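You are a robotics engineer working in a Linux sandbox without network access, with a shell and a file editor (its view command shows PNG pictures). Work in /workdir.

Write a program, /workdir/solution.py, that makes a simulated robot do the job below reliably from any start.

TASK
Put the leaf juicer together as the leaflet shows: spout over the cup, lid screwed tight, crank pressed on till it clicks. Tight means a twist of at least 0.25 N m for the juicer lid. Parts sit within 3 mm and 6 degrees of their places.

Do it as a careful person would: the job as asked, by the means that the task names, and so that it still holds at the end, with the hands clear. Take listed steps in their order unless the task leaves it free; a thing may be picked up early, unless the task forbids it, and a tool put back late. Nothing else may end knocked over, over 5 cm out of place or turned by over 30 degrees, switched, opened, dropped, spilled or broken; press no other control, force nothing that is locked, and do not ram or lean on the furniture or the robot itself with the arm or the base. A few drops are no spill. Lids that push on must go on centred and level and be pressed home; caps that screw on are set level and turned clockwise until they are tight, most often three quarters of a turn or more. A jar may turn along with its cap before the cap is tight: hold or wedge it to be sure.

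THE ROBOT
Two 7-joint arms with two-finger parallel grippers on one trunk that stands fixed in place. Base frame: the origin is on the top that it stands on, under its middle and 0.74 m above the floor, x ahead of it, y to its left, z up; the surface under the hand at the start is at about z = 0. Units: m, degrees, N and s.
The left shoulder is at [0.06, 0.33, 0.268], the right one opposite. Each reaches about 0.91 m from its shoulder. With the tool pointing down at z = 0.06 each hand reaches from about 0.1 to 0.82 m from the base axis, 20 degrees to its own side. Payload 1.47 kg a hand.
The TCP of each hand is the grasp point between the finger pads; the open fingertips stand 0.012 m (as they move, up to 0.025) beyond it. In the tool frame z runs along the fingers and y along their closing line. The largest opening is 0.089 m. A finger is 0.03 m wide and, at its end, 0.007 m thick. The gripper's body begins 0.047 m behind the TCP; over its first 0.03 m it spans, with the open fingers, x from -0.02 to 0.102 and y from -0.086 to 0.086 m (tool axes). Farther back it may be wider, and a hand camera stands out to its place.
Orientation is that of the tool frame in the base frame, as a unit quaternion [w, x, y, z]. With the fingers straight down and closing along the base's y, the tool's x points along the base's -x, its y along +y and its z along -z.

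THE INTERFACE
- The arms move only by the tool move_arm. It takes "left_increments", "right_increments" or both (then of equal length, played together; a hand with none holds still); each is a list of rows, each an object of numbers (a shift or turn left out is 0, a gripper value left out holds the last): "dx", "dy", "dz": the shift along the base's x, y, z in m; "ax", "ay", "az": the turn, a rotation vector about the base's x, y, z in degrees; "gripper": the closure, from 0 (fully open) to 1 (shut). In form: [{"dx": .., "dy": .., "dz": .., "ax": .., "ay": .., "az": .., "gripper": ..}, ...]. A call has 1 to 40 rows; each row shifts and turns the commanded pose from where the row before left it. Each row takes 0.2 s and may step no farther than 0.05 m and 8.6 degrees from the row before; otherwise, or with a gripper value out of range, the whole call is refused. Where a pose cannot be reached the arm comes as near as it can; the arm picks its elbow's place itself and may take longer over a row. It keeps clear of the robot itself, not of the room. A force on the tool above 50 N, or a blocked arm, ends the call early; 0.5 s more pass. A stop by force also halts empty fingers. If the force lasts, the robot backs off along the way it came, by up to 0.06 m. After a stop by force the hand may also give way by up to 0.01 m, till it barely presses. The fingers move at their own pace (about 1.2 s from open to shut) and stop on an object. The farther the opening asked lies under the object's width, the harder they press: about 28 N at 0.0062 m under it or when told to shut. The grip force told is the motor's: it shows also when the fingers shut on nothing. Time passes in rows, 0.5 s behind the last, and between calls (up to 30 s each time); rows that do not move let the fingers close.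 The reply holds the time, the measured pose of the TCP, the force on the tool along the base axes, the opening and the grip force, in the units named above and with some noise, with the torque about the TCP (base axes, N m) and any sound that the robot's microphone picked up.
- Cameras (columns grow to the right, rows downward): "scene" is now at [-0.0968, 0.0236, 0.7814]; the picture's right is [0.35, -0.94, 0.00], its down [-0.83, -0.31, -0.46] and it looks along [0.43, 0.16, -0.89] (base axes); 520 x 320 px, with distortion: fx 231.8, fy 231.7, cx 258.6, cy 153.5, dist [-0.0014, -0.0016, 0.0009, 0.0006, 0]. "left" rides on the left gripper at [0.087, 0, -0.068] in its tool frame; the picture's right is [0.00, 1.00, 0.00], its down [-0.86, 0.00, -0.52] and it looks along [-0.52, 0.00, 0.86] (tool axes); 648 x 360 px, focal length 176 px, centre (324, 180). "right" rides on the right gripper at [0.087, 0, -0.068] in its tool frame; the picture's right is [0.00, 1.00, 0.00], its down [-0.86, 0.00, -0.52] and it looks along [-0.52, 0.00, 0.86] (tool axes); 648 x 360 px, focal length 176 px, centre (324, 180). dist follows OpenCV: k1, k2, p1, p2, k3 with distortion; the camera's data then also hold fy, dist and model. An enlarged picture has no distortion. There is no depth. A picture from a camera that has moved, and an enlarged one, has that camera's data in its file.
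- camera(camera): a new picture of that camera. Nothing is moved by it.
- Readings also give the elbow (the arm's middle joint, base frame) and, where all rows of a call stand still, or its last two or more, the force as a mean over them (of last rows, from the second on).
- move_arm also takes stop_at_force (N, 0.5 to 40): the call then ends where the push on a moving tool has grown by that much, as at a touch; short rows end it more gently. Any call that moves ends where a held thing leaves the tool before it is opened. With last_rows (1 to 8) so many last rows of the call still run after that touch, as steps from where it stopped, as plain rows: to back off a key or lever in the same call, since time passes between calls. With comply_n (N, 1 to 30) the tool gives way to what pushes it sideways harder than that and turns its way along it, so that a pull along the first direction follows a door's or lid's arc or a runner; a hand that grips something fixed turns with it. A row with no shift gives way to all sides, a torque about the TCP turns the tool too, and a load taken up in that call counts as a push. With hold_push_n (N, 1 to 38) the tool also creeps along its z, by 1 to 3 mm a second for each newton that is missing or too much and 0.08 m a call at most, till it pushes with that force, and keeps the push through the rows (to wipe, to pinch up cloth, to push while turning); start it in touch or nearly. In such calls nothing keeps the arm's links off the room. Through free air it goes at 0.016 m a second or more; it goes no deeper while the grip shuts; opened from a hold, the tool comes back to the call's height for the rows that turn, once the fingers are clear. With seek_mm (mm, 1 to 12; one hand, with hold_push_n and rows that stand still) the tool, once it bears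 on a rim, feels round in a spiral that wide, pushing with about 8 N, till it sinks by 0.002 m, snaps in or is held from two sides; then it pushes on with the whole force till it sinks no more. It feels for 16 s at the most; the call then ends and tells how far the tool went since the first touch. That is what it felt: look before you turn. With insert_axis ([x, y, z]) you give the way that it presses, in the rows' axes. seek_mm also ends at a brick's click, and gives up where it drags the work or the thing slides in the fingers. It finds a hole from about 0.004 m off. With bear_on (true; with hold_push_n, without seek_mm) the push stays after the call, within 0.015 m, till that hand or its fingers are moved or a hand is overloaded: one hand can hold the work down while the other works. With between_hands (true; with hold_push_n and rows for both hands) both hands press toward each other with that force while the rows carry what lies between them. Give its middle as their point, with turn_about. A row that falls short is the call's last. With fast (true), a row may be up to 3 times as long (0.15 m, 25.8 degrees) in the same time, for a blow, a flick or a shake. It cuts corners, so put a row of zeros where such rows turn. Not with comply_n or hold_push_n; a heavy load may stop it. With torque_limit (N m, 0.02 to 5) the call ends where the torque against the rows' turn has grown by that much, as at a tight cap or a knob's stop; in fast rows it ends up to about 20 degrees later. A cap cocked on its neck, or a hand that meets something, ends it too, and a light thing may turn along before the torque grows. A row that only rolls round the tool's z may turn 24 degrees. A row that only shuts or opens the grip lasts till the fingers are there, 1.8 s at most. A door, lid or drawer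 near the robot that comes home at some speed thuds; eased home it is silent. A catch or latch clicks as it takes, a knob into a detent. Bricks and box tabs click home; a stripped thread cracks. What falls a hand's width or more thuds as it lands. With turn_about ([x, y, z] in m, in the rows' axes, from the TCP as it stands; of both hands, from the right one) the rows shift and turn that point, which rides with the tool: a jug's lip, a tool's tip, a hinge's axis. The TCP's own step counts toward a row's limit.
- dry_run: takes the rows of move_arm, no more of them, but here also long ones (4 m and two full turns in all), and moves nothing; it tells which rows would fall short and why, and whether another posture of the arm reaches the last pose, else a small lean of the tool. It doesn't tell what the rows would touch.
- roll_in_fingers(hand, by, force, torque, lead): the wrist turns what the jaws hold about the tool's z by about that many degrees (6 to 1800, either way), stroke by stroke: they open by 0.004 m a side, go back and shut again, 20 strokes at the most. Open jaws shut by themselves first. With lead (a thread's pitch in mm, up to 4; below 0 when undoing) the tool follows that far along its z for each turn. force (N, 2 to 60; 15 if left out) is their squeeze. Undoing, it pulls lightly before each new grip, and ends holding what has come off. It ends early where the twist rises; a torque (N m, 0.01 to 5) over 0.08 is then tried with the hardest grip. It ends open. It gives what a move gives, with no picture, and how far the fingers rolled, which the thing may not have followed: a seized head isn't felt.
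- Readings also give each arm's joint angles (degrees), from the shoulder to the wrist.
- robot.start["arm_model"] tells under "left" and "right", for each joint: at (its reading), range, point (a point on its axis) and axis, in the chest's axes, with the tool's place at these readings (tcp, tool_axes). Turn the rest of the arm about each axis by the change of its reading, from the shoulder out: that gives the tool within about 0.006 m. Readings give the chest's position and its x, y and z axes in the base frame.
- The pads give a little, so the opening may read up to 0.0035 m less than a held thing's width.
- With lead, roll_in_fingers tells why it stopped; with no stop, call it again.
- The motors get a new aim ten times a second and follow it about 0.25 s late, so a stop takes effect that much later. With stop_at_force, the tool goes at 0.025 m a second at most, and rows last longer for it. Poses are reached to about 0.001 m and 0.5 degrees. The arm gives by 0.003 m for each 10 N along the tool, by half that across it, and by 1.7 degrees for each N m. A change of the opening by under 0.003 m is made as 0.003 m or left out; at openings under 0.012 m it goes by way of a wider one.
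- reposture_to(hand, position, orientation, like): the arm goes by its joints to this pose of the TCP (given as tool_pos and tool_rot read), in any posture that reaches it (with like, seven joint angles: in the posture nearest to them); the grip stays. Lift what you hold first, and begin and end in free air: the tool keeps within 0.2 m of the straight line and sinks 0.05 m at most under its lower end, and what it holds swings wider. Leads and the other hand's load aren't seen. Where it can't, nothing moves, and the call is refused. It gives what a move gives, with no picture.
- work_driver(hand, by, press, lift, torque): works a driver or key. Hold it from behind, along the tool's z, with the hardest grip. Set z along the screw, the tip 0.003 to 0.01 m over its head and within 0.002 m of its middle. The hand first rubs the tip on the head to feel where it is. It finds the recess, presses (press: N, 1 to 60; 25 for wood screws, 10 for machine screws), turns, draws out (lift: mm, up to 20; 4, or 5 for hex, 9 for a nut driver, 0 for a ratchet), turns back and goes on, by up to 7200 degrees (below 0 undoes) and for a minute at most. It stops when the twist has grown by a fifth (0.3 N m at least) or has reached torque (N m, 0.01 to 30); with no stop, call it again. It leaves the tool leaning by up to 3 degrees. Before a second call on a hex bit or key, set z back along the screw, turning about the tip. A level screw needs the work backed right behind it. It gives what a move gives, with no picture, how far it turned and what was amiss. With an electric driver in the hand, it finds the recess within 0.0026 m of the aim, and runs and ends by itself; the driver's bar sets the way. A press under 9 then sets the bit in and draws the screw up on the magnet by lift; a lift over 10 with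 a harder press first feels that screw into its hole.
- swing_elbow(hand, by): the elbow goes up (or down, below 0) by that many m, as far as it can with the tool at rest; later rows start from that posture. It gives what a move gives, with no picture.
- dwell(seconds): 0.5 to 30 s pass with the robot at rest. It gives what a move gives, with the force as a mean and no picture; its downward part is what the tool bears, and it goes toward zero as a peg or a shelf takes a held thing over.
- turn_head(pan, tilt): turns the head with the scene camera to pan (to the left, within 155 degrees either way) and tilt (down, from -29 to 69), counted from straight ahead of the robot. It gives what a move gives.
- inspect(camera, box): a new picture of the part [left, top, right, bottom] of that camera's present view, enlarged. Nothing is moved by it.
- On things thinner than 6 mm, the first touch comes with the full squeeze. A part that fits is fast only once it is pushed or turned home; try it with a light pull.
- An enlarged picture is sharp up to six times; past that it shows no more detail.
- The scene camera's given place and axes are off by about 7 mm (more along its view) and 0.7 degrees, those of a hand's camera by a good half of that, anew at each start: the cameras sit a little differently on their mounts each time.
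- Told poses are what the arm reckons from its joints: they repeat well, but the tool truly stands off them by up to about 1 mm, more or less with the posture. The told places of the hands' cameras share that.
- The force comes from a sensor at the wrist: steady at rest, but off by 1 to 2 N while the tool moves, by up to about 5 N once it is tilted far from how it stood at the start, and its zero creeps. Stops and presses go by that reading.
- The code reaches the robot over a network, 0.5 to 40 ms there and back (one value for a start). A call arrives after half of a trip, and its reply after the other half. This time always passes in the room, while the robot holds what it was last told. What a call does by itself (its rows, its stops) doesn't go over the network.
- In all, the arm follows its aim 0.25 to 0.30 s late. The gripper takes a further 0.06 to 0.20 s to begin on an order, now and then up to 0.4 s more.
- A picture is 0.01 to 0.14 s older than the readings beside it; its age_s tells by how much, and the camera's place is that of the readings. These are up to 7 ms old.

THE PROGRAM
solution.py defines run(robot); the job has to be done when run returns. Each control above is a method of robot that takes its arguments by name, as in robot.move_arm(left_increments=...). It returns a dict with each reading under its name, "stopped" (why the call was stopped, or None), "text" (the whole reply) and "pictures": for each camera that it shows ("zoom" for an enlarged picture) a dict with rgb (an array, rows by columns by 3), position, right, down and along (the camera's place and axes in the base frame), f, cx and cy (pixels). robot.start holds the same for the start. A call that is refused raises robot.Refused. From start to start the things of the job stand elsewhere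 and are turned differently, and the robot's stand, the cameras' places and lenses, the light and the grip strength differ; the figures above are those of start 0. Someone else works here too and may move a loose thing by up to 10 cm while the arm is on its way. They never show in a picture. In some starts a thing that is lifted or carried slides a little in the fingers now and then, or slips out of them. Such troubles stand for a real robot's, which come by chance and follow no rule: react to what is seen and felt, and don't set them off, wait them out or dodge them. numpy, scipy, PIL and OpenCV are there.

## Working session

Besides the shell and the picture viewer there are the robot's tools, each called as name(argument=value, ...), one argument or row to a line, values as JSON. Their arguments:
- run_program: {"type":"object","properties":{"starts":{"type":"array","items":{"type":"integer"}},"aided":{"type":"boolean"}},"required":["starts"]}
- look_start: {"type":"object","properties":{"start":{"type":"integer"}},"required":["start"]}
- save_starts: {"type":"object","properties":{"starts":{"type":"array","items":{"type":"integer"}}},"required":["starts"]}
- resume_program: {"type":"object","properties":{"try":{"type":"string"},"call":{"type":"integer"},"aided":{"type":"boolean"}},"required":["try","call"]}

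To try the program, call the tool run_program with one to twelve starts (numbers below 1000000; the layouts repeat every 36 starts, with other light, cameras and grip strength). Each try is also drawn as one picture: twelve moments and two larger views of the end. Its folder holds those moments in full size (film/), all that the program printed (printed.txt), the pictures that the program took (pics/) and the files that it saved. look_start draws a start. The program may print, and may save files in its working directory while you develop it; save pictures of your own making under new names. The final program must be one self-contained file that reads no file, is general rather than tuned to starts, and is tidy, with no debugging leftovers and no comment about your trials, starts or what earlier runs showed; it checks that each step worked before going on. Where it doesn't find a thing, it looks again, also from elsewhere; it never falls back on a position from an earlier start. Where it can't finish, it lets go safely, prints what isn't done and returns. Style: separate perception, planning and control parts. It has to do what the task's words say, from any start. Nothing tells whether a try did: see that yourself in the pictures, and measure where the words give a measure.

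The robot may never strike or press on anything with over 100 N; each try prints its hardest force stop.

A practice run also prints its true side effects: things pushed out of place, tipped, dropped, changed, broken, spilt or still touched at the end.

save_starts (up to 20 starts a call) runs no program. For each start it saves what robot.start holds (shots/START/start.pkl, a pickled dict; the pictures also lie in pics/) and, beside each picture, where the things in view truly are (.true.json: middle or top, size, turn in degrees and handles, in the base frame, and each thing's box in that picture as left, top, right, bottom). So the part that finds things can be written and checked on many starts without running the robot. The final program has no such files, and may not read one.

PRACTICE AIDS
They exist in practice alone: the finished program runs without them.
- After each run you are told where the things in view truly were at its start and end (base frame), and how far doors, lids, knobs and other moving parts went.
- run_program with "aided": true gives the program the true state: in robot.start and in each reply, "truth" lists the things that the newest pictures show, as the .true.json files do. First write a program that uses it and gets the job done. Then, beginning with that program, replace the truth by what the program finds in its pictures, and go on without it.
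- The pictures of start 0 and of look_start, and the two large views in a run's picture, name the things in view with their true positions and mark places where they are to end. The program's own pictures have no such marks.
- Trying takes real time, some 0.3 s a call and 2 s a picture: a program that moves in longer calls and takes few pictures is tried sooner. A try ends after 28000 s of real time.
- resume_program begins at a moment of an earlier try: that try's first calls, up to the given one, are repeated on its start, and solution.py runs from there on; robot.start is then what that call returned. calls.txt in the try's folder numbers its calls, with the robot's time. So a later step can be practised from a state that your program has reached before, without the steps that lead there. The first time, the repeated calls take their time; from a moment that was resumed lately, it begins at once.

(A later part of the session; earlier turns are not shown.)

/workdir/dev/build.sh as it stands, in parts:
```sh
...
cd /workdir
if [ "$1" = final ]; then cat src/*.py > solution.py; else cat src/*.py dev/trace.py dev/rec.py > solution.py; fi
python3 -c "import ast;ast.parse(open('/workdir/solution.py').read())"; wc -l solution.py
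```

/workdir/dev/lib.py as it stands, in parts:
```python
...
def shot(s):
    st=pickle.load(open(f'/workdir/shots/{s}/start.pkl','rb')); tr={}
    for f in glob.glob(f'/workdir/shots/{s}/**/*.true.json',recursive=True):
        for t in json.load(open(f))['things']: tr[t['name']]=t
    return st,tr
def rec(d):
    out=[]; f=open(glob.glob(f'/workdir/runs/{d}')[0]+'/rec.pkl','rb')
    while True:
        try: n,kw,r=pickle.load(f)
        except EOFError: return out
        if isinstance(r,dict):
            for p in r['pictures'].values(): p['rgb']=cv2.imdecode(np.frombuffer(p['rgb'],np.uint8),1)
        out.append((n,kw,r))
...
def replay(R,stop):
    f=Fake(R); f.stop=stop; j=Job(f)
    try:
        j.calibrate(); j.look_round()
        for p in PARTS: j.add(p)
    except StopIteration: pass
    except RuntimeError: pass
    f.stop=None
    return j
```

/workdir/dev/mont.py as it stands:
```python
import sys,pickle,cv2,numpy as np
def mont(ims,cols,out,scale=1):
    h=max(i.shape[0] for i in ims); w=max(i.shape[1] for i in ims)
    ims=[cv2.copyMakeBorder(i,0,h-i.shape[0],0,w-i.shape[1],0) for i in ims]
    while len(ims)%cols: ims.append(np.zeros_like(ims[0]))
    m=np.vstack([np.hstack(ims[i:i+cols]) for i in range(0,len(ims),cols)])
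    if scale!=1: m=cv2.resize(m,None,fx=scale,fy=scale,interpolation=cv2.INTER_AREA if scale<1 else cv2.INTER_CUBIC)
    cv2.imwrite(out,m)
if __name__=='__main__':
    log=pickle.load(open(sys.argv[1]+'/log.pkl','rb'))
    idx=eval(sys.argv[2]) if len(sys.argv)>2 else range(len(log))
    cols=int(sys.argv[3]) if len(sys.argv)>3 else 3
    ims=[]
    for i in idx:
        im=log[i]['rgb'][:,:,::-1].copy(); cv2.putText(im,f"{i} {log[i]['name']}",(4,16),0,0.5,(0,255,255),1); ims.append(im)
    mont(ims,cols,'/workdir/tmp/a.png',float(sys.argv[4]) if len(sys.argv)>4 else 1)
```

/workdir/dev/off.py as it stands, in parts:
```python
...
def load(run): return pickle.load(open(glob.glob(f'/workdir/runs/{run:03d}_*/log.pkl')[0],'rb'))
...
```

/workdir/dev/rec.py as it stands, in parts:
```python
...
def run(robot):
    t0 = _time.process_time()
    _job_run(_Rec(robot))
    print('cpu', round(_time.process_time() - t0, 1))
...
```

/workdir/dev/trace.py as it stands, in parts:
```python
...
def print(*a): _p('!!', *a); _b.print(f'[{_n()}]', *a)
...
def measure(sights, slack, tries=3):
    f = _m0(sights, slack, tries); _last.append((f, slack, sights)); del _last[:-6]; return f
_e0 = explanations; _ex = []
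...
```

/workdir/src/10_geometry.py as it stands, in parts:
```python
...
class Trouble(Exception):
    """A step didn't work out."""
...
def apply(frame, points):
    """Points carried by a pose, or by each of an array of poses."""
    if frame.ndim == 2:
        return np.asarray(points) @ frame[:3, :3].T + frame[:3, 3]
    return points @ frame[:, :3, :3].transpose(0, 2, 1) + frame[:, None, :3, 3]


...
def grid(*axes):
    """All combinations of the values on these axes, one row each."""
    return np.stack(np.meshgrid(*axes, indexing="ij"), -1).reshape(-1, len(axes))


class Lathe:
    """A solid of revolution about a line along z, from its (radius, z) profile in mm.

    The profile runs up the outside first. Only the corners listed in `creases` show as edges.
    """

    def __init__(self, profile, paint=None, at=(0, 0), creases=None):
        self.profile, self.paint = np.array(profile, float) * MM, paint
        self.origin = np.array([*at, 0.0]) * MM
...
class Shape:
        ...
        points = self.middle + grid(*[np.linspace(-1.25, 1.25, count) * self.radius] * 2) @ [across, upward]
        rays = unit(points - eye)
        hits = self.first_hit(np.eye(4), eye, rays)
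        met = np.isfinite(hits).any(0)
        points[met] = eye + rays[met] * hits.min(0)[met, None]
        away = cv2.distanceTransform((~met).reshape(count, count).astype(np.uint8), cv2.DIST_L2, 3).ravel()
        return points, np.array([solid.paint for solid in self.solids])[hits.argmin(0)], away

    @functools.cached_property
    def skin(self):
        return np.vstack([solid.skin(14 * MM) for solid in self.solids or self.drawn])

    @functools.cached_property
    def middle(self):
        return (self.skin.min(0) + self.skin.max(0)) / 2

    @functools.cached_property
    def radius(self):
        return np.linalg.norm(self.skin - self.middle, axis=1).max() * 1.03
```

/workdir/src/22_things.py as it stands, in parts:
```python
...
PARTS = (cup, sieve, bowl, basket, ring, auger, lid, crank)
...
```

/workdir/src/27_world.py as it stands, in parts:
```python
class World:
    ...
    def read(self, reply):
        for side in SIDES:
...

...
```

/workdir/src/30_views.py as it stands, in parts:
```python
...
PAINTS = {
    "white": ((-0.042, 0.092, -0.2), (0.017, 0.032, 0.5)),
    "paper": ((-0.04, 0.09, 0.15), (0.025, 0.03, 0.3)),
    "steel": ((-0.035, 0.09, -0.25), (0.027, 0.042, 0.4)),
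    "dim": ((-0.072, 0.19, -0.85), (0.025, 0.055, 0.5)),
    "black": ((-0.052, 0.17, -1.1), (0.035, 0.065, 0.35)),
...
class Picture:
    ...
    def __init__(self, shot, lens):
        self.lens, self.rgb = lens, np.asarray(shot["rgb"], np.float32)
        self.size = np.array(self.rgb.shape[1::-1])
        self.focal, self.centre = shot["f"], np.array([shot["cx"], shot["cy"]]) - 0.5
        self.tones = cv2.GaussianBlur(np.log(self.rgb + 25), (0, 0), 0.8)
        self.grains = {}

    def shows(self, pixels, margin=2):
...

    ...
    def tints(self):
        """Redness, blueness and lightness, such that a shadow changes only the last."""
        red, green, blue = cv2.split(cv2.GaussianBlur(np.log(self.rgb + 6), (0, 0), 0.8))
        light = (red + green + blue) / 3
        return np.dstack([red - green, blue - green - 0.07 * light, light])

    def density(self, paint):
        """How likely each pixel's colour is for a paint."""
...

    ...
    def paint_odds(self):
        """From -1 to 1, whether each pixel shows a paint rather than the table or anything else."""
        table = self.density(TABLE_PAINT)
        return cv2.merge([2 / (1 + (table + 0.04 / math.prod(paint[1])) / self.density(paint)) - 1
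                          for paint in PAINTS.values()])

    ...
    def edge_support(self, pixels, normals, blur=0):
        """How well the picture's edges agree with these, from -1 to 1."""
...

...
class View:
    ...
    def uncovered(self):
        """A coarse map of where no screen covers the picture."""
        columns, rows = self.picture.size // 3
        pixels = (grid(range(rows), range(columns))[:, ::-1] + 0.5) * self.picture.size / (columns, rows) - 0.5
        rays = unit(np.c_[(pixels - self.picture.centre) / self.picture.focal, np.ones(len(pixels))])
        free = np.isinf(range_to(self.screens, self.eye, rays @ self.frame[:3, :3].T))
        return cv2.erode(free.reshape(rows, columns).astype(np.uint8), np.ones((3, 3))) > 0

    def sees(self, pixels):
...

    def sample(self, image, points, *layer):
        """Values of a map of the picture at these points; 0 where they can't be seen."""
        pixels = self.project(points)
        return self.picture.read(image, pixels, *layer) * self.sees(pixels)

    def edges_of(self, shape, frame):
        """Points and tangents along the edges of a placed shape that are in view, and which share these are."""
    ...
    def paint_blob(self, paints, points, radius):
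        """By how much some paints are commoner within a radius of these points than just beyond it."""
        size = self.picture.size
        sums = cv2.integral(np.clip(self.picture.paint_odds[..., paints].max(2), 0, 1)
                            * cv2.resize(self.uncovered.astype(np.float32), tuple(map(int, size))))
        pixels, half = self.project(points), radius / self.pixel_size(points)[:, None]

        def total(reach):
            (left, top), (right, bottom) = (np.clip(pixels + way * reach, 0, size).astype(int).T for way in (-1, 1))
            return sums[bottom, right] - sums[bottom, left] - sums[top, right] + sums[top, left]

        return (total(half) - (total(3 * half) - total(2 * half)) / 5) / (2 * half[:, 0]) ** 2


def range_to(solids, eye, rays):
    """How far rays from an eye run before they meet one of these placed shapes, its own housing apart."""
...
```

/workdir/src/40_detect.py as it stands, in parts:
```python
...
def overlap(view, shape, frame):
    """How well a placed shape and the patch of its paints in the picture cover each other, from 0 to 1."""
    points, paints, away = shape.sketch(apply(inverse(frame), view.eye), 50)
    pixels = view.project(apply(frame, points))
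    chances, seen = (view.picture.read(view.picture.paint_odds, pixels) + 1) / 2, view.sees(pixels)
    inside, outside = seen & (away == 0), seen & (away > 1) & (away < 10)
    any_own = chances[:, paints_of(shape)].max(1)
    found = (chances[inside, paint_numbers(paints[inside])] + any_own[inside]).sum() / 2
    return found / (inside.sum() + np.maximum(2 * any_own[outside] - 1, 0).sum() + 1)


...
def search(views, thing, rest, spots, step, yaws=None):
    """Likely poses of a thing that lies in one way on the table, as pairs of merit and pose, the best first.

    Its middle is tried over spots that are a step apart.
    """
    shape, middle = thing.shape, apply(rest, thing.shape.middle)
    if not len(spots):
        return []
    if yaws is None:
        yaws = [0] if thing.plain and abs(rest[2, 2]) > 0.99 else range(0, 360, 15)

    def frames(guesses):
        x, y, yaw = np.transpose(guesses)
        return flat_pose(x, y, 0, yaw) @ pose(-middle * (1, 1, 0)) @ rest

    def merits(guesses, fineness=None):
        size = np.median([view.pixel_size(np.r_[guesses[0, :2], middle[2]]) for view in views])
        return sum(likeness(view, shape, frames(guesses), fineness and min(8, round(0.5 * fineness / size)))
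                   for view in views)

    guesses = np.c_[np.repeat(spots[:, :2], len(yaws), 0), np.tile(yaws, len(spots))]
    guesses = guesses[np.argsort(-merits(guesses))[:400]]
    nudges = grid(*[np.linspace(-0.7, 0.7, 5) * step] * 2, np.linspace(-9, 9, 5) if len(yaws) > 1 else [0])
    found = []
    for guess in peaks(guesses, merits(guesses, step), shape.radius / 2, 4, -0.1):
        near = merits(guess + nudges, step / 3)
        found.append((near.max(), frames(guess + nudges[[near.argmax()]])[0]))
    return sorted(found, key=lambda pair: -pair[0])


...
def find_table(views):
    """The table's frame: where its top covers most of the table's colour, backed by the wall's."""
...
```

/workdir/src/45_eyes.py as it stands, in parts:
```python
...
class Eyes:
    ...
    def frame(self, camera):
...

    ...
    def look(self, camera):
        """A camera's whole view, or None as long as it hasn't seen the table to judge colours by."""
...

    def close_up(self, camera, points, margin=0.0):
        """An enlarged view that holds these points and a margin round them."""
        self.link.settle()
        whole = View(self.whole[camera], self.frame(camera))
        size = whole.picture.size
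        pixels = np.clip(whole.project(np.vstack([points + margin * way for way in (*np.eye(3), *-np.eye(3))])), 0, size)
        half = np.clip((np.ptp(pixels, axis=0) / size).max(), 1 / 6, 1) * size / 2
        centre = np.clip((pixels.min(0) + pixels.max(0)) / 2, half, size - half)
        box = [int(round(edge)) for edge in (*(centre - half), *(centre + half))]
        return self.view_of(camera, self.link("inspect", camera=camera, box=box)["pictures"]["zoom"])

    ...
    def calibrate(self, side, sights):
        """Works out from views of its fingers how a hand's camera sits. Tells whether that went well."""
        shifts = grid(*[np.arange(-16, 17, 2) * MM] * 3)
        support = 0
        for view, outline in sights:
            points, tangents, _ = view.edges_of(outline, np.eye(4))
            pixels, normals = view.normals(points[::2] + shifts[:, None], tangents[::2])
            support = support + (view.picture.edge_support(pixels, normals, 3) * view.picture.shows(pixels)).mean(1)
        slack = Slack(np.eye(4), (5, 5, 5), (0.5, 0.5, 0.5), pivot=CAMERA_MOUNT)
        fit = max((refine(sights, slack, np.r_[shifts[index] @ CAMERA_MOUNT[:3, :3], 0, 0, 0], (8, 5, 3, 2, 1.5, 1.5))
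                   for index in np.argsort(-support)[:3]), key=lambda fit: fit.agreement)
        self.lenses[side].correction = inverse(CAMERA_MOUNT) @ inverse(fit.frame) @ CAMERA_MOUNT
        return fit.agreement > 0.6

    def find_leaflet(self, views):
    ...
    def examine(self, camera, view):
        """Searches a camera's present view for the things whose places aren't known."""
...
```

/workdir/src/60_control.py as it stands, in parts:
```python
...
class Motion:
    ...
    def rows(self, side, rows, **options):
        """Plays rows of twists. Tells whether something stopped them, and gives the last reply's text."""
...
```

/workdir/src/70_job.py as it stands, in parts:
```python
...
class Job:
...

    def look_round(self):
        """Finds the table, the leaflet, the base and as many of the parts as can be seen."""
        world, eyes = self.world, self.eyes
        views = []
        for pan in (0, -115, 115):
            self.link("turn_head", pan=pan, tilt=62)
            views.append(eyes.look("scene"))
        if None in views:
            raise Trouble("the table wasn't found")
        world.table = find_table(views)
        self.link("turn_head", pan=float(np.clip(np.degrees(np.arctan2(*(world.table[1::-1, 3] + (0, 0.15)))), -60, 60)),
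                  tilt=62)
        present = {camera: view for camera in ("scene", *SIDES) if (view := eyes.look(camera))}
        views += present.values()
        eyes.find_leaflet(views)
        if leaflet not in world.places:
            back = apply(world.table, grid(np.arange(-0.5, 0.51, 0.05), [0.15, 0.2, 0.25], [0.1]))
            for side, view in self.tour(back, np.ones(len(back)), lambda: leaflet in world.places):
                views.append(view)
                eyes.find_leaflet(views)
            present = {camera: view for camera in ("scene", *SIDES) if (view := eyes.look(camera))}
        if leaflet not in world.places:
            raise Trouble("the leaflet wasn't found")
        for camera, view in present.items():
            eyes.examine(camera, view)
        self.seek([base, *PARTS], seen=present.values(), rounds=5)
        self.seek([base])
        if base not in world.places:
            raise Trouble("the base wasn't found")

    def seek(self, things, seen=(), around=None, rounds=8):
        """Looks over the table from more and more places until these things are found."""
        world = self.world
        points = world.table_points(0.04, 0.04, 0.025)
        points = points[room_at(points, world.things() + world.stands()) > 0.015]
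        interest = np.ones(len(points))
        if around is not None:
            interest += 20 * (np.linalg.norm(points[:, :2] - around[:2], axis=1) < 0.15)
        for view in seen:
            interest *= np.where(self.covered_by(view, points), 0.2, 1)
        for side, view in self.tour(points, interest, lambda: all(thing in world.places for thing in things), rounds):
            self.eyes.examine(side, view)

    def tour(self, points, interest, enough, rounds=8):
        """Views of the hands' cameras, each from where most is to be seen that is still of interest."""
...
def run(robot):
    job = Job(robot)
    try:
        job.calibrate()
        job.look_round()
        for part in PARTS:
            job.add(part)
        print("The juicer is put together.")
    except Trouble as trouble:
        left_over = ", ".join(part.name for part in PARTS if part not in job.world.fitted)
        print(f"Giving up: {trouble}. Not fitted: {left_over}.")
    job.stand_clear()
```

```bash
cd /workdir; for s in 0 1 5 6 11 20 22; do echo "== $s"; ls -la --time-style=full-iso runs/022_start$s | awk '{print $7,$9}' | grep -v '^ *$' | cut -c1-8,19- | tr '\n' ' '; echo; tail -3 runs/022_start$s/trace.txt | cut -c1-200; done; ls -la --time-style=full-iso runs/022_start4 | awk '{print $7,$9}'; head -30 runs/022_start4/trace.txt | cut -c1-200
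```

```text
== 0
08:37:53 . 08:38:56 .. 08:39:47 .link 08:39:45 pics 08:37:44 printed.txt 08:41:38 rec.pkl 08:37:43 solution.py 08:39:39 trace.txt 
[50]   go left 1 [ 70.  -7.   0. 103.  -0.  84.   0.] off 1
[54]   go left 1 [-10. -52.   0. 135.  -0.  97.  65.] off 1
[58]   go right 1 [ 90.  -7.   0. 103.  -0.  84.  -0.] off 8
== 1
08:37:51 . 08:38:56 .. 08:50:00 .link 08:39:37 pics 08:37:42 printed.txt 08:40:05 rec.pkl 08:37:42 solution.py 08:39:37 trace.txt 
[50] identify right cup [ 167.2 -450.6] -> ('cup', '[ 166.8 -451.5    0. ] yaw 0 tilt 0.0') (cup 0 0.72) 
[50] probe False [0]
[56]   locate cup agr 0.56 v1.0 d [0.5 0.2 0. ] [-0.1  0.1 -0. ] [ 167.2 -451.4    0. ] yaw 0 tilt 0.1
== 5
08:39:03 . 08:38:56 .. 08:39:47 .link 08:39:39 pics 08:38:53 printed.txt 08:40:54 rec.pkl 08:38:53 solution.py 08:39:41 trace.txt 
[6] calib left True [-0.2  0.3  0.4  1.8 -0.2 -3.3]
[13] calib right True [-1.9  2.9 -5.6 -4.7 -2.5 -2.5]
[28] leaflet None table [107.8 -57.6  -0. ] yaw 134 tilt 0.0
== 6
08:38:29 . 08:38:56 .. 08:39:40 .link 08:39:40 pics 08:38:20 printed.txt 08:39:40 rec.pkl 08:38:20 solution.py 08:50:03 trace.txt 
[38] plan cup right pitch -25 0 seat cost 1.6 (0.4 0.4) 0.4s
[40]   go right 1 [-49. -28.   0. 147.  16.  81.  35.] off 2
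[43] identify right cup [ 264.  -458.6] -> ('cup', '[ 263.8 -458.5    0. ] yaw 0 tilt 0.0') (cup 0 0.75) 
== 11
08:39:04 . 08:38:56 .. 08:39:40 .link 08:39:40 pics 08:38:55 printed.txt 08:39:40 rec.pkl 08:38:54 solution.py 08:39:15 trace.txt 
[6] calib left True [ 1.5 -1.2  5.  -1.2  3.2 -1.1]
[13] calib right True [ 5.2 -0.2 -5.2 -2.9  1.   4. ]
== 20
08:38:27 . 08:38:56 .. 08:39:47 .link 08:39:39 pics 08:38:19 printed.txt 08:40:23 rec.pkl 08:38:18 solution.py 08:39:41 trace.txt 
[39]   go right 1 [ 70.  -7.   0. 103.  -0.  84. 135.] off 7
[42] identify right sieve [117.9 137.9] -> ('sieve', '[117.8 136.2   0. ] yaw 0 tilt 0.0') (sie 0 0.75) 
[42] plan cup right pitch 0 0 seat cost 1.0 (0.0 0.0) 0.6s
== 22
08:38:26 . 08:38:56 .. 08:39:47 .link 08:39:45 pics 08:38:18 printed.txt 08:50:00 rec.pkl 08:38:17 solution.py 08:39:37 trace.txt 
[37] identify right crank [ 571.6 -626.6] -> ('crank', '[ 530.7 -626.4   11. ] yaw 33 tilt 90.0') (cra 90 0.64) 
[39]   go right 1 [-10. -52.   0. 135.  -0.  97. 135.] off 0
[40]   go left 1 [ 90.  -7.   0. 103.   0.  84.   0.] off 4
 
09:10:29.260326951 .
08:38:56.116236447 ..
00:00:00.000000000 calls.txt
09:10:29.104326944 film
00:00:00.000000000 film.png
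09:09:16.772323486 pics
09:09:22.096323740 printed.txt
09:09:22.096323740 rec.pkl
08:38:53.087742860 solution.py
09:09:22.096323740 trace.txt
[6] calib left True [-5.  -2.3  6.1  1.8 -0.8 -1.1]
[13] calib right True [-2.7 -1.4  6.5 -0.7 -0.6  1.6]
[28] leaflet [519.8 -34.5   2.2] yaw -48 tilt 27.8 table [ 400.  -165.1    0. ] yaw -45 tilt 0.0
[29] identify scene base [ 313.2 -246. ] -> None  NO
[30] identify scene lid [ 503.3 -144.9] -> ('lid', '[ 500.8 -143.4    0. ] yaw 62 tilt 0.0') (lid 0 0.87) (lid 0 0.77) (lid 0 0.76) (lid 0 0.76) 
[31] identify scene sieve [416.1 -96.3] -> ('bowl', '[383.  -89.9   0. ] yaw -62 tilt 0.0') (bow 0 0.86) (bow 0 0.79) (bow 0 0.59) (bas 0 0.57) NO
[32] identify scene seal ring [ 22.  153.9] -> ('seal ring', '[ 21.5 153.5   0. ] yaw 0 tilt 0.0') (sea 0 0.95) 
[33] identify scene cup [ 643.8 -297.2] -> ('cup', '[ 642.5 -295.3    0. ] yaw -0 tilt 0.0') (cup 0 0.72) 
[34] identify scene basket [265.7  16.3] -> ('basket', '[267.8  17.1   0. ] yaw 0 tilt 0.0') (bas 0 0.82) 
[35] identify scene crank [ 982.8 -563.7] -> ('crank', '[ 973.5 -553.    11. ] yaw 45 tilt 90.0') (cra 90 0.40) (cra 90 0.36) (cra 90 0.35) (cra 90 0.16) NO
[36] identify left base [ 307.6 -259.1] -> ('base', '[ 288.7 -240.2    0. ] yaw -45 tilt 0.0') (bas 0 0.80) 
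[37] identify left sieve [ 431.5 -547.5] -> ('sieve', '[ 431.9 -547.8    0. ] yaw -0 tilt 0.0') (sie 0 0.86) 
[38] identify left crank [ 442.6 -372.4] -> ('crank', '[ 405.1 -378.6   11. ] yaw 44 tilt 90.0') (cra 90 0.65) 
[40]   go right 1 [-70.  -7.   0. 103.  -0.  84. 135.] off 1
[41]   go left 1 [ 90.  -7.   0. 103.  -0.  84. 135.] off 7
[45]   go left 1 [ 50. -34.   0. 126.  -0.  88.  65.] off 1
[49]   go left 1 [ 70. -34.   0. 126.  -0.  88. 135.] off 4
[54]   go right 2 [ 30. -52.   0. 135.  -0.  97. 135.] off 4
[57] identify right auger [93.3 21.4] -> ('auger', '[92.7 23.5  0. ] yaw -0 tilt 0.0') (aug 0 0.78) 
[57] plan cup right pitch 0 0 seat cost 1.5 (0.0 0.2) 0.3s
[59]   go right 1 [  3.  23.   0.  91.   0.  66. 138.] off 2
[62] identify right cup [ 642.5 -295.3] -> ('cup', '[ 641.8 -304.1    0. ] yaw -0 tilt 0.0') (cup 0 0.72) 
[62] plan cup right pitch 0 0 seat cost 0.7 (0.0 0.2) 0.2s
[64]   go right 1 [  3.  23.   0.  91.   0.  66. 138.] off 2
[64] probe False [0]
[70]   locate cup agr 0.60 v1.0 d [-0.9 -0.5  0. ] [0.1 0.1 0. ] [ 640.9 -304.6    0. ] yaw -0 tilt 0.1
[76]   load cup agr 0.55 v1.0 d [ 0.4  0.3 -0.2] [-0.1 -0.3 -0. ] [ 640.3 -304.6  152.2] yaw -0 tilt 0.4
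[77]   go right 1 [  9. -38.   0. 154.  -0.  64.  54.] off 1
[79]   locate base agr 0.89 v0.6 d [ 3.4  3.5 -0.3] [ 0.  -0.  -0.1] [ 292.2 -236.7   -0.3] yaw -45 tilt 0.0
[80]   load cup agr 0.60 v1.0 d [-0.3 -0.1  0.2] [ 0.2 -0.3  0. ] [ 335.6 -286.6  152. ] yaw 90 tilt 0.9
```

```bash
cd /workdir; cat > tmp/prof.py <<'E'
exec(open('/workdir/dev/lib.py').read())
import resource,cProfile,pstats,tracemalloc
def rss(): return resource.getrusage(resource.RUSAGE_SELF).ru_maxrss//1024
class Lazy:
    class Refused(Exception): pass
    def __init__(s,d): s.f=open(f'/workdir/runs/{d}/rec.pkl','rb'); s.n=0; s.peak=0; s.start=s.next('start')
    def next(s,name):
        n,kw,r=pickle.load(s.f); assert n==name,(s.n,n,name); s.n+=1
        if rss()>s.peak+10:
            s.peak=rss(); print(s.n,name,'rss',s.peak)
        if isinstance(r,str): raise s.Refused(r)
        for p in r['pictures'].values(): p['rgb']=cv2.imdecode(np.frombuffer(p['rgb'],np.uint8),1)
        return r
    def __getattr__(s,name): return lambda **k: s.next(name)
print('imports',rss())
pr=cProfile.Profile(); pr.enable()
try: run(Lazy(sys.argv[1]))
except AssertionError as e: print('diverged',e)
pr.disable(); print('cpu',time.process_time(),rss())
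pstats.Stats(pr).sort_stats('cumtime').print_stats(38)
E
python3 tmp/prof.py 022_start4 2>&1 | cut -c1-150 | grep -v '^$'
```

```text
imports 86
1 start rss 86
2 move_arm rss 110
8 move_arm rss 190
29 camera rss 216
30 inspect rss 272
31 inspect rss 292
38 inspect rss 312
45 move_arm rss 329
58 inspect rss 341
59 move_arm rss 354
The juicer is put together.
cpu 46.020445553 354
         19131014 function calls (19088561 primitive calls) in 45.716 seconds
   Ordered by: cumulative time
   List reduced from 594 to 38 due to restriction <38>
   ncalls  tottime  percall  cumtime  percall filename:lineno(function)
        1    0.002    0.002   45.707   45.707 /workdir/src/70_job.py:440(run)
        8    0.000    0.000   35.490    4.436 /workdir/src/70_job.py:379(add)
        9    0.001    0.000   22.095    2.455 /workdir/src/70_job.py:109(approach)
      124    0.502    0.004   17.063    0.138 /workdir/src/35_fit.py:55(measure)
55113/15027    0.015    0.000   13.601    0.001 {built-in method builtins.max}
      470    0.426    0.001   13.552    0.029 /workdir/src/35_fit.py:32(refine)
        9    0.000    0.000   13.394    1.488 /workdir/src/70_job.py:407(carry_out)
      579    0.002    0.000   13.363    0.023 /workdir/src/35_fit.py:68(<genexpr>)
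       16    0.001    0.000   11.863    0.741 /workdir/src/55_grasps.py:59(next_move)
    22/19    0.002    0.000   11.862    0.624 /workdir/src/55_grasps.py:70(best_move)
      216    0.060    0.000   11.495    0.053 /workdir/src/55_grasps.py:193(sites)
    17654    0.188    0.000   10.547    0.001 /workdir/src/10_geometry.py:265(first_hit)
      753    0.064    0.000   10.237    0.014 /workdir/src/55_grasps.py:229(descents)
        1    0.000    0.000    9.728    9.728 /workdir/src/70_job.py:38(look_round)
     2605    0.105    0.000    9.641    0.004 /workdir/src/30_views.py:153(edges_of)
     3079    0.559    0.000    9.610    0.003 /workdir/src/30_views.py:176(range_to)
        8    0.000    0.000    9.464    1.183 /workdir/src/70_job.py:303(fit_in)
       21    0.001    0.000    7.931    0.378 /workdir/src/45_eyes.py:98(identify)
       21    0.008    0.000    7.815    0.372 /workdir/src/40_detect.py:128(explanations)
       17    0.006    0.000    6.804    0.400 /workdir/src/45_eyes.py:85(examine)
     2329    1.651    0.001    6.793    0.003 /workdir/src/25_arm.py:45(solve)
       42    0.001    0.000    6.612    0.157 /workdir/src/45_eyes.py:128(locate)
   667773    6.577    0.000    6.577    0.000 {method 'reduce' of 'numpy.ufunc' objects}
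    47526    1.234    0.000    6.471    0.000 /workdir/src/10_geometry.py:271(gap)
       22    0.007    0.000    6.239    0.284 /workdir/src/55_grasps.py:95(picks)
       33    0.001    0.000    5.902    0.179 /workdir/src/70_job.py:203(see_load)
       33    0.001    0.000    5.701    0.173 /workdir/src/45_eyes.py:133(locate_load)
       10    0.001    0.000    5.613    0.561 /workdir/src/45_eyes.py:108(recheck)
       96    0.011    0.000    5.541    0.058 /workdir/src/55_grasps.py:162(carries)
       29    0.000    0.000    5.537    0.191 /workdir/src/60_control.py:99(travel)
       33    0.003    0.000    5.417    0.164 /workdir/src/50_routes.py:73(routes)
    58938    1.499    0.000    4.965    0.000 /workdir/src/10_geometry.py:206(first_hit)
       10    0.000    0.000    4.806    0.481 /workdir/src/70_job.py:288(slide_in)
       11    0.000    0.000    4.798    0.436 /workdir/src/70_job.py:273(line_up)
       15    0.000    0.000    4.781    0.319 /workdir/src/70_job.py:263(see_guide)
     3769    0.203    0.000    4.739    0.001 /workdir/src/50_routes.py:51(rooms)
     3027    0.111    0.000    4.618    0.002 /workdir/src/10_geometry.py:280(visible_edges)
      339    0.002    0.000    4.549    0.013 {built-in method builtins.sum}
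```

```bash
cd /workdir; cat > tmp/mem.py <<'E'
exec(open('/workdir/tmp/prof.py').read().split("print('imports'")[0])
tracemalloc.start(); P=collections.defaultdict(lambda:(0,0)); depth=[0]
def w(o,name):
    f=getattr(o,name) if not isinstance(o,dict) else o[name]
    def g(*a,**k):
        if depth[0]: return f(*a,**k)
        depth[0]+=1; c0=tracemalloc.get_traced_memory()[0]; tracemalloc.reset_peak()
        try: return f(*a,**k)
        finally:
            depth[0]-=1; c,p=tracemalloc.get_traced_memory(); P[name]=max(P[name],((p-c0)>>20,c0>>20))
    if isinstance(o,dict): o[name]=g
    else: setattr(o,name,g)
G=globals()
for n in 'likeness measure find_table overlap table_tint'.split(): w(G,n)
for o,ns in ((Eyes,'calibrate'),(Airspace,'__init__ routes lookouts route_home'),(Planner,'hand_room descents free_spots takeovers'),(View,'paint_blob')):
    for n in ns.split(): w(o,n)
try: run(Lazy(sys.argv[1]))
except AssertionError as e: print('diverged',e)
for k,v in P.items(): print(k,v)
print(tracemalloc.get_traced_memory()[0]>>20)
E
python3 tmp/mem.py 022_start4 2>&1 | cut -c1-150 | grep -v '^$'
```

```text
1 start rss 87
2 move_arm rss 111
8 move_arm rss 190
29 camera rss 217
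30 inspect rss 275
31 inspect rss 293
38 inspect rss 316
45 move_arm rss 332
53 move_arm rss 345
59 move_arm rss 358
The juicer is put together.
__init__ (1, 16)
calibrate (58, 27)
table_tint (42, 77)
find_table (40, 32)
likeness (53, 103)
measure (29, 167)
paint_blob (51, 176)
overlap (22, 43)
lookouts (40, 155)
routes (16, 27)
hand_room (16, 26)
descents (4, 27)
route_home (14, 37)
free_spots (0, 31)
19
```

```bash
cd /workdir; python3 - <<'E'
def sub(f,a,b,n=1):
    s=open(f).read(); assert s.count(a)>=1,(f,a); open(f,'w').write(s.replace(a,b) if n==0 else s.replace(a,b,n))
sub('src/10_geometry.py','''class Lathe:''','''def in_batches(function, rows, size):
    """A function's results for many rows, worked out a few at a time to spare memory."""
    return np.concatenate([function(rows[first:first + size]) for first in range(0, len(rows), size)])


class Lathe:''')
f='src/30_views.py'
sub(f,'''        self.lens, self.rgb = lens, np.asarray(shot["rgb"], np.float32)
''','''        self.lens, self.rgb = lens, np.asarray(shot["rgb"])
''')
sub(f,'''        self.tones = cv2.GaussianBlur(np.log(self.rgb + 25), (0, 0), 0.8)
''','')
sub(f,'''    @functools.cached_property
    def tints(self):''','''    @functools.cached_property
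    def tones(self):
        return cv2.GaussianBlur(np.log(np.float32(self.rgb) + 25), (0, 0), 0.8)

    @functools.cached_property
    def tints(self):''')
sub(f,'np.log(self.rgb + 6)','np.log(np.float32(self.rgb) + 6)')
sub(f,'''        return cv2.merge([2 / (1 + (table + 0.04 / math.prod(paint[1])) / self.density(paint)) - 1
                          for paint in PAINTS.values()])''','''        return np.dstack([np.float16(2 / (1 + (table + 0.04 / math.prod(paint[1])) / self.density(paint)) - 1)
                          for paint in PAINTS.values()])''')
sub(f,'''        free = np.isinf(range_to(self.screens, self.eye, rays @ self.frame[:3, :3].T))
''','''        free = np.isinf(in_batches(lambda some: range_to(self.screens, self.eye, some), rays @ self.frame[:3, :3].T, 5000))
''')
sub(f,'''        return self.picture.read(image, pixels, *layer) * self.sees(pixels)''','''        return np.float32(self.picture.read(image, pixels, *layer)) * self.sees(pixels)''')
sub(f,'''np.clip(self.picture.paint_odds[..., paints].max(2), 0, 1)''','''np.float32(self.picture.paint_odds[..., paints]).max(2).clip(0)''')
f='src/40_detect.py'
sub(f,'''(view.picture.read(view.picture.paint_odds, pixels) + 1) / 2''','''(np.float32(view.picture.read(view.picture.paint_odds, pixels)) + 1) / 2''')
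sub(f,'''    guesses = guesses[np.argsort(-merits(guesses))[:400]]''','''    guesses = guesses[np.argsort(-in_batches(merits, guesses, 800))[:400]]''')
f='src/45_eyes.py'
sub(f,'''        support = 0
        for view, outline in sights:
            points, tangents, _ = view.edges_of(outline, np.eye(4))
            pixels, normals = view.normals(points[::2] + shifts[:, None], tangents[::2])
            support = support + (view.picture.edge_support(pixels, normals, 3) * view.picture.shows(pixels)).mean(1)
''','''
        def support_in(view, outline, some_shifts):
            points, tangents, _ = view.edges_of(outline, np.eye(4))
            pixels, normals = view.normals(points[::2] + some_shifts[:, None], tangents[::2])
            return (view.picture.edge_support(pixels, normals, 3) * view.picture.shows(pixels)).mean(1)

        support = sum(in_batches(functools.partial(support_in, *sight), shifts, 1000) for sight in sights)
''')
f='src/70_job.py'
s=open(f).read()
i=s.index('    def look_round'); k=s.index('    def seek')
s=s[:i]+'''    def find_furniture(self):
        """Finds the table and the leaflet, which the arms have to keep clear of."""
        world, eyes = self.world, self.eyes
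        views = []
        for pan in (0, -115, 115):
            self.link("turn_head", pan=pan, tilt=62)
            views.append(eyes.look("scene"))
        if None in views:
            raise Trouble("the table wasn't found")
        world.table = find_table(views)
        self.link("turn_head", pan=float(np.clip(np.degrees(np.arctan2(*(world.table[1::-1, 3] + (0, 0.15)))), -60, 60)),
                  tilt=62)
        views += eyes.look_with_all().values()
        eyes.find_leaflet(views)
        back = apply(world.table, grid(np.arange(-0.5, 0.51, 0.05), [0.15, 0.2, 0.25], [0.1]))
        for _, view in self.tour(back, np.ones(len(back)), lambda: leaflet in world.places):
            views.append(view)
            eyes.find_leaflet(views)
        if leaflet not in world.places:
            raise Trouble("the leaflet wasn't found")

    def find_juicer(self):
        """Finds the base and as many of the parts as can be seen."""
        views = self.eyes.look_with_all()
        for camera, view in views.items():
            self.eyes.examine(camera, view)
        self.seek([base, *PARTS], seen=views.values(), rounds=5)
        self.seek([base])
        if base not in self.world.places:
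            raise Trouble("the base wasn't found")

'''+s[k:]
s=s.replace("        job.look_round()\n","        job.find_furniture()\n        job.find_juicer()\n")
open(f,'w').write(s)
sub('src/45_eyes.py','''    def close_up(''','''    def look_with_all(self):
        return {camera: view for camera in self.lenses if (view := self.look(camera))}

    def close_up(''')
sub('dev/lib.py','j.look_round()','j.find_furniture(); j.find_juicer()')
sub('dev/trace.py','del _last[:-6]','del _last[:-1]')
E
sed -n 1,12p runs/022_start4/calls.txt; sed -n 24,34p runs/022_start4/calls.txt | cut -c1-120; grep -h identify runs/022_start*/trace.txt | grep ' base ' | cut -c1-150
```

```text
1 0.9 s move_arm
2 1.9 s dwell
3 1.9 s inspect
4 3.9 s move_arm
5 4.9 s dwell
6 4.9 s inspect
7 6.7 s move_arm
8 7.4 s move_arm
9 8.4 s dwell
10 8.4 s inspect
11 10.0 s move_arm
12 11.0 s dwell
24 26.0 s turn_head
25 27.0 s dwell
26 27.0 s camera
27 27.1 s camera
28 27.2 s camera
29 28.5 s inspect
30 28.5 s inspect
31 29.2 s inspect
32 30.4 s inspect
33 30.9 s inspect
34 31.4 s inspect
[36] identify scene base [421.6 247.5] -> ('base', '[392.9 223.4   0. ] yaw 45 tilt 0.0') (bas 0 0.78) (bas 0 0.58) 
[29] identify scene base [ 238.5 -304.4] -> ('base', '[ 244.4 -282.9    0. ] yaw -91 tilt 0.0') (bas 0 0.66) 
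[29] identify scene base [303.8 247.7] -> ('base', '[324.9 272.7   0. ] yaw -135 tilt 0.0') (bas 0 0.77) 
[29] identify scene base [242.1 252.1] -> ('base', '[260.2 272.    0. ] yaw -136 tilt 0.0') (bas 0 0.80) 
[29] identify scene base [185.9 244.5] -> ('base', '[185.2 271.1   0. ] yaw -90 tilt 0.0') (bas 0 0.77) 
[29] identify scene base [300.7 246.1] -> ('base', '[318.9 268.5   0. ] yaw -135 tilt 0.0') (bas 0 0.74) 
[34] identify left base [ 243.9 -254.2] -> ('base', '[ 221.6 -237.2    0. ] yaw -45 tilt 0.0') (bas 0 0.79) (bas 0 0.57) 
[29] identify scene base [ 313.2 -246. ] -> None  NO
[36] identify left base [ 307.6 -259.1] -> ('base', '[ 288.7 -240.2    0. ] yaw -45 tilt 0.0') (bas 0 0.80) 
[29] identify scene base [ 305.5 -276.8] -> ('base', '[ 285.8 -256.9    0. ] yaw -45 tilt 0.0') (bas 0 0.81) (bas 0 0.62) 
[29] identify scene base [324.3 267.6] -> ('base', '[342.5 286.8   0. ] yaw -135 tilt 0.0') (bas 0 0.78) (bas 0 0.63) 
```

```bash
cd /workdir; dev/t 022_start8 95 135 210; echo ...;  dev/t 022_start8 293 330 210; echo ...; dev/t 022_start8 385 472 210
```

```text
[96]   load sieve agr 0.81 v1.0 d [ 0.3 -0.1 -0.5] [ 0.2 -0.4  0.3] [-26.6 158.4 158.8] yaw -0 tilt 0.5
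[97]    reply reposture_to {'hand': 'right'} ['heard: thud', 'stopped (right hand): the held thing left the tool; the commanded pose is now the measured one']
[97] !! Trouble: the sieve slipped out of the fingers.
[100]   go right 1 [ 90.  -7.   0. 103.   0.  84. -65.] off 3
[103] identify right sieve [115.2  60.1] -> ('sieve', '[114.5  59.6   0. ] yaw 0 tilt 0.0') (sie 0 0.81) 
[103] plan sieve right pitch 0 0 seat cost 1.2 (0.5 0.0) 0.5s
[105]   go right 1 [ 82. -12.   0. 136.   0.  57.   7.] off 3
[108] identify right sieve [114.5  59.6] -> ('sieve', '[116.4  61.1   0. ] yaw 0 tilt 0.0') (sie 0 0.80) 
[108] plan sieve right pitch 0 0 seat cost 0.7 (0.4 0.0) 0.5s
[110]   go right 1 [ 82. -12.   0. 135.   0.  57.   7.] off 3
[116]   locate sieve agr 0.79 v1.0 d [ 0.  -0.2 -0.2] [ 0.1  0.  -0. ] [116.4  60.9  -0.2] yaw 0 tilt 0.1
[122]   load sieve agr 0.82 v1.0 d [-0.   0.1 -0.1] [-0.1  0.2  0. ] [115.9  60.9 156.9] yaw -0 tilt 0.2
[123]   go right 1 [68. 26.  0. 87. -0. 67. 23.] off 1
[125]   load sieve agr 0.83 v1.0 d [-0.1  0.   0.1] [-0. -0.  0.] [281.4 226.  157.8] yaw -30 tilt 0.3
[129]   load sieve agr 0.88 v1.0 d [ 0.2  0.  -0.2] [-0.   0.3  0. ] [281.3 225.5  69.6] yaw -30 tilt 0.2
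[129]   locate base agr 0.78 v0.3 d [ 0.3  1.3 -0.5] [-0.  -0.1  0. ] [328.7 273.9  -0.5] yaw -135 tilt 0.1
[132]   load sieve agr 0.88 v1.0 d [-0.  -0.   0.1] [ 0. -0. -0.] [282.1 226.6  69.5] yaw -30 tilt 0.2
[132]   locate base agr 0.81 v0.3 d [ 0.1 -0.  -0.4] [ 0.1 -0.   0. ] [328.8 273.8  -0.4] yaw -135 tilt 0.1
[134]   touched 4.0 above target [282.1 227.3  50. ] yaw -30 tilt 0.2
...
[294]   load lid agr 0.73 v1.0 d [ 0.1 -0.  -1. ] [-0.1 -0.  -0.4] [217.7  76.2 157.9] yaw -71 tilt 0.1
[295]    reply reposture_to {'hand': 'left'} ['heard: thud', 'stopped (left hand): the held thing left the tool; the commanded pose is now the measured one']
[295] !! Trouble: the lid slipped out of the fingers.
[299]   go left 1 [ 30. -34.   0. 126.  -0.  88.  -0.] off 1
[302] identify left lid [544.2 285.5] -> ('lid', '[532.3 266.9  30.2] yaw -169 tilt 90.0') (lid 90 0.61) (lid 90 0.51) 
[302] plan lid left pitch -25 0 stage [446.3 182.7   0. ] yaw 30 tilt 0.0 cost 6.5 (1.1 0.4) 0.3s
[304]   go left 1 [ -15.   44.    0.   74.   40.  113. -141.] off 1
[307] identify left lid [544.2 284.7] -> ('lid', '[529.2 267.1  30.2] yaw -169 tilt 90.0') (lid 90 0.72) (lid 90 0.68) 
[313]   locate lid agr 0.65 v1.0 d [0.9 0.2 1.3] [ 0.1 -0.1  0.1] [530.1 267.3  31.5] yaw -124 tilt 89.9
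[319]   load lid agr 0.56 v1.0 d [ 1.1  0.  -0.8] [-0.2 -0.1  0.2] [529.4 267.3 178.9] yaw 177 tilt 89.9
[321]   go left 2 [ 11.   7.   0. 115.  17.  78.  35.] off 2
[323]   load lid agr 0.60 v1.0 d [-0.1  0.   0. ] [-0.2 -0.  -0.3] [446.8 183.2 157.3] yaw 30 tilt 0.6
[325]   touched 4.0 above target [446.5 182.3   1. ] yaw 30 tilt 0.3
[327] plan lid left pitch 0 0 seat cost 0.5 (0.0 0.0) 0.2s
[329]   go left 1 [ 21.  -8.   0. 133.  -0.  55.  36.] off 0
...
[389]    reply roll_in_fingers {'hand': 'left', 'by': 120.0, 'force': 25, 'torque': 0.4, 'lead': 4} ['fingers rolled: 11.0', 'strokes: 2', 'stopped: the twist at the wrist rose to the torque asked for']
[394]   locate lid agr 0.68 v0.9 d [-1.5  1.4  0.2] [-0.1 -0.  -3.8] [327.9 274.7 136.2] yaw 13 tilt 0.1
[394]   locate lid agr 0.75 v0.9 d [-1.4  1.1 -0.3] [-0.5 -0.3 -8.3] [328.  274.4 135.7] yaw 8 tilt 0.6
[394] plan crank right pitch 0 0 from giver 90 [250. 150. 300.] yaw 180 tilt 90.0 seat cost 8.8 (1.3 0.5) 0.6s
[398]   go right 3 [-170.  -52.    0.  135.    0.   97.  -65.] off 7
[399]   go left 1 [ 66.  16.  35. 102. -19.  89. -19.] off 2
[402] identify left crank [ 78.7 -76.6] -> ('crank', '[111.3 -63.7  11. ] yaw -125 tilt 90.0') (cra 90 0.77) 
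[408]   locate crank agr 0.77 v1.0 d [ 0.6  0.9 -0.2] [-0.2  0.1  0.1] [111.9 -62.7  10.8] yaw -125 tilt 90.0
[412]    reply move_arm {} ["left joints allow a turn about the tool's z of: [180.0, -200.0]", 'stopped in row 6 (left hand): the held thing left the tool; the commanded pose is now the measured one']
[412] !! Trouble: the crank slipped out of the fingers.
[417]   go left 1 [ 90.  -7.   0. 103.  -0.  84.  -0.] off 4
[420] identify left crank [ 75.  -78.9] -> ('crank', '[111.8 -66.2  11. ] yaw -124 tilt 90.0') (cra 90 0.72) 
[420] plan crank right pitch 0 0 from giver 90 [250. 150. 300.] yaw 180 tilt 90.0 seat cost 8.2 (1.3 0.5) 0.9s
[422]   go left 1 [ 66.  17.  35. 101. -19.  89. -18.] off 0
[425] identify left crank [ 76.1 -81.1] -> ('crank', '[110.7 -65.1  11. ] yaw -124 tilt 90.0') (cra 90 0.79) 
[431]   locate crank agr 0.78 v1.0 d [0.4 1.2 0.1] [-0.2  0.1  0.1] [111.  -63.9  11.1] yaw -124 tilt 90.1
[437]   load crank agr 0.73 v0.9 d [-0.1 -0.1 -0.2] [-0.2  0.  -0.2] [110.8 -62.9 189.8] yaw -124 tilt 89.9
[439]   go left 2 [ 23. -13.   1. 115.  11. 101.  24.] off 2
[441]   load crank agr 0.74 v0.9 d [-0.4  0.   0.1] [ 0.1  2.5 -0. ] [249.8 177.7 297. ] yaw 0 tilt 90.1
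[445]   go right 3 [ 43. -30.   0. 165. 123.  61. 126.] off 0
[452]   load crank agr 0.81 v0.9 d [0.3 0.  0.3] [-0.1 -0.3  2.4] [249.9 177.8 296.8] yaw -0 tilt 89.6
[453]   go left 1 [ 21. -21.  11.  60.   8. 115. -17.] off 0
[456] !!    [refused] reposture_to it found no way there; nothing moved
[457]   go right 3 [66. 49.  0. 35. -0. 97. 21.] off 12
[459]   load crank agr 0.75 v0.8 d [ 0.4  0.2 -0.3] [-0.3  0.2  0.2] [329.4 275.4 264.3] yaw -138 tilt 0.3
[463]   load crank agr 0.76 v0.8 d [-0.2 -0.1  0.2] [ 0.1 -0.1 -0. ] [328.7 273.3 210.9] yaw -135 tilt 0.4
[463]   locate auger agr 0.85 v0.2 d [-1.1  0.9  0. ] [-0.  -0.1 -0. ] [328.3 274.2  99.5] yaw -0 tilt 0.1
[465]   touched 3.4 above target [328.  273.6 190.9] yaw -135 tilt 0.2
[466]    reply move_arm {'hold_push_n': 26} ["right joints allow a turn about the tool's z of: [170.0, -200.0]", 'heard: snap']
[471]   locate crank agr 0.73 v1.0 d [-0.1 -0.5 -0. ] [ 0.2 -0.1  1.9] [328.1 273.7 190. ] yaw -133 tilt 0.3
[471]   locate crank agr 0.71 v1.0 d [-0.  -0.4  0.1] [ 0.4 -0.2  1.9] [328.2 273.8 190.1] yaw -133 tilt 0.5
[471] !! The juicer is put together.
[472] !! cpu 81.1
```

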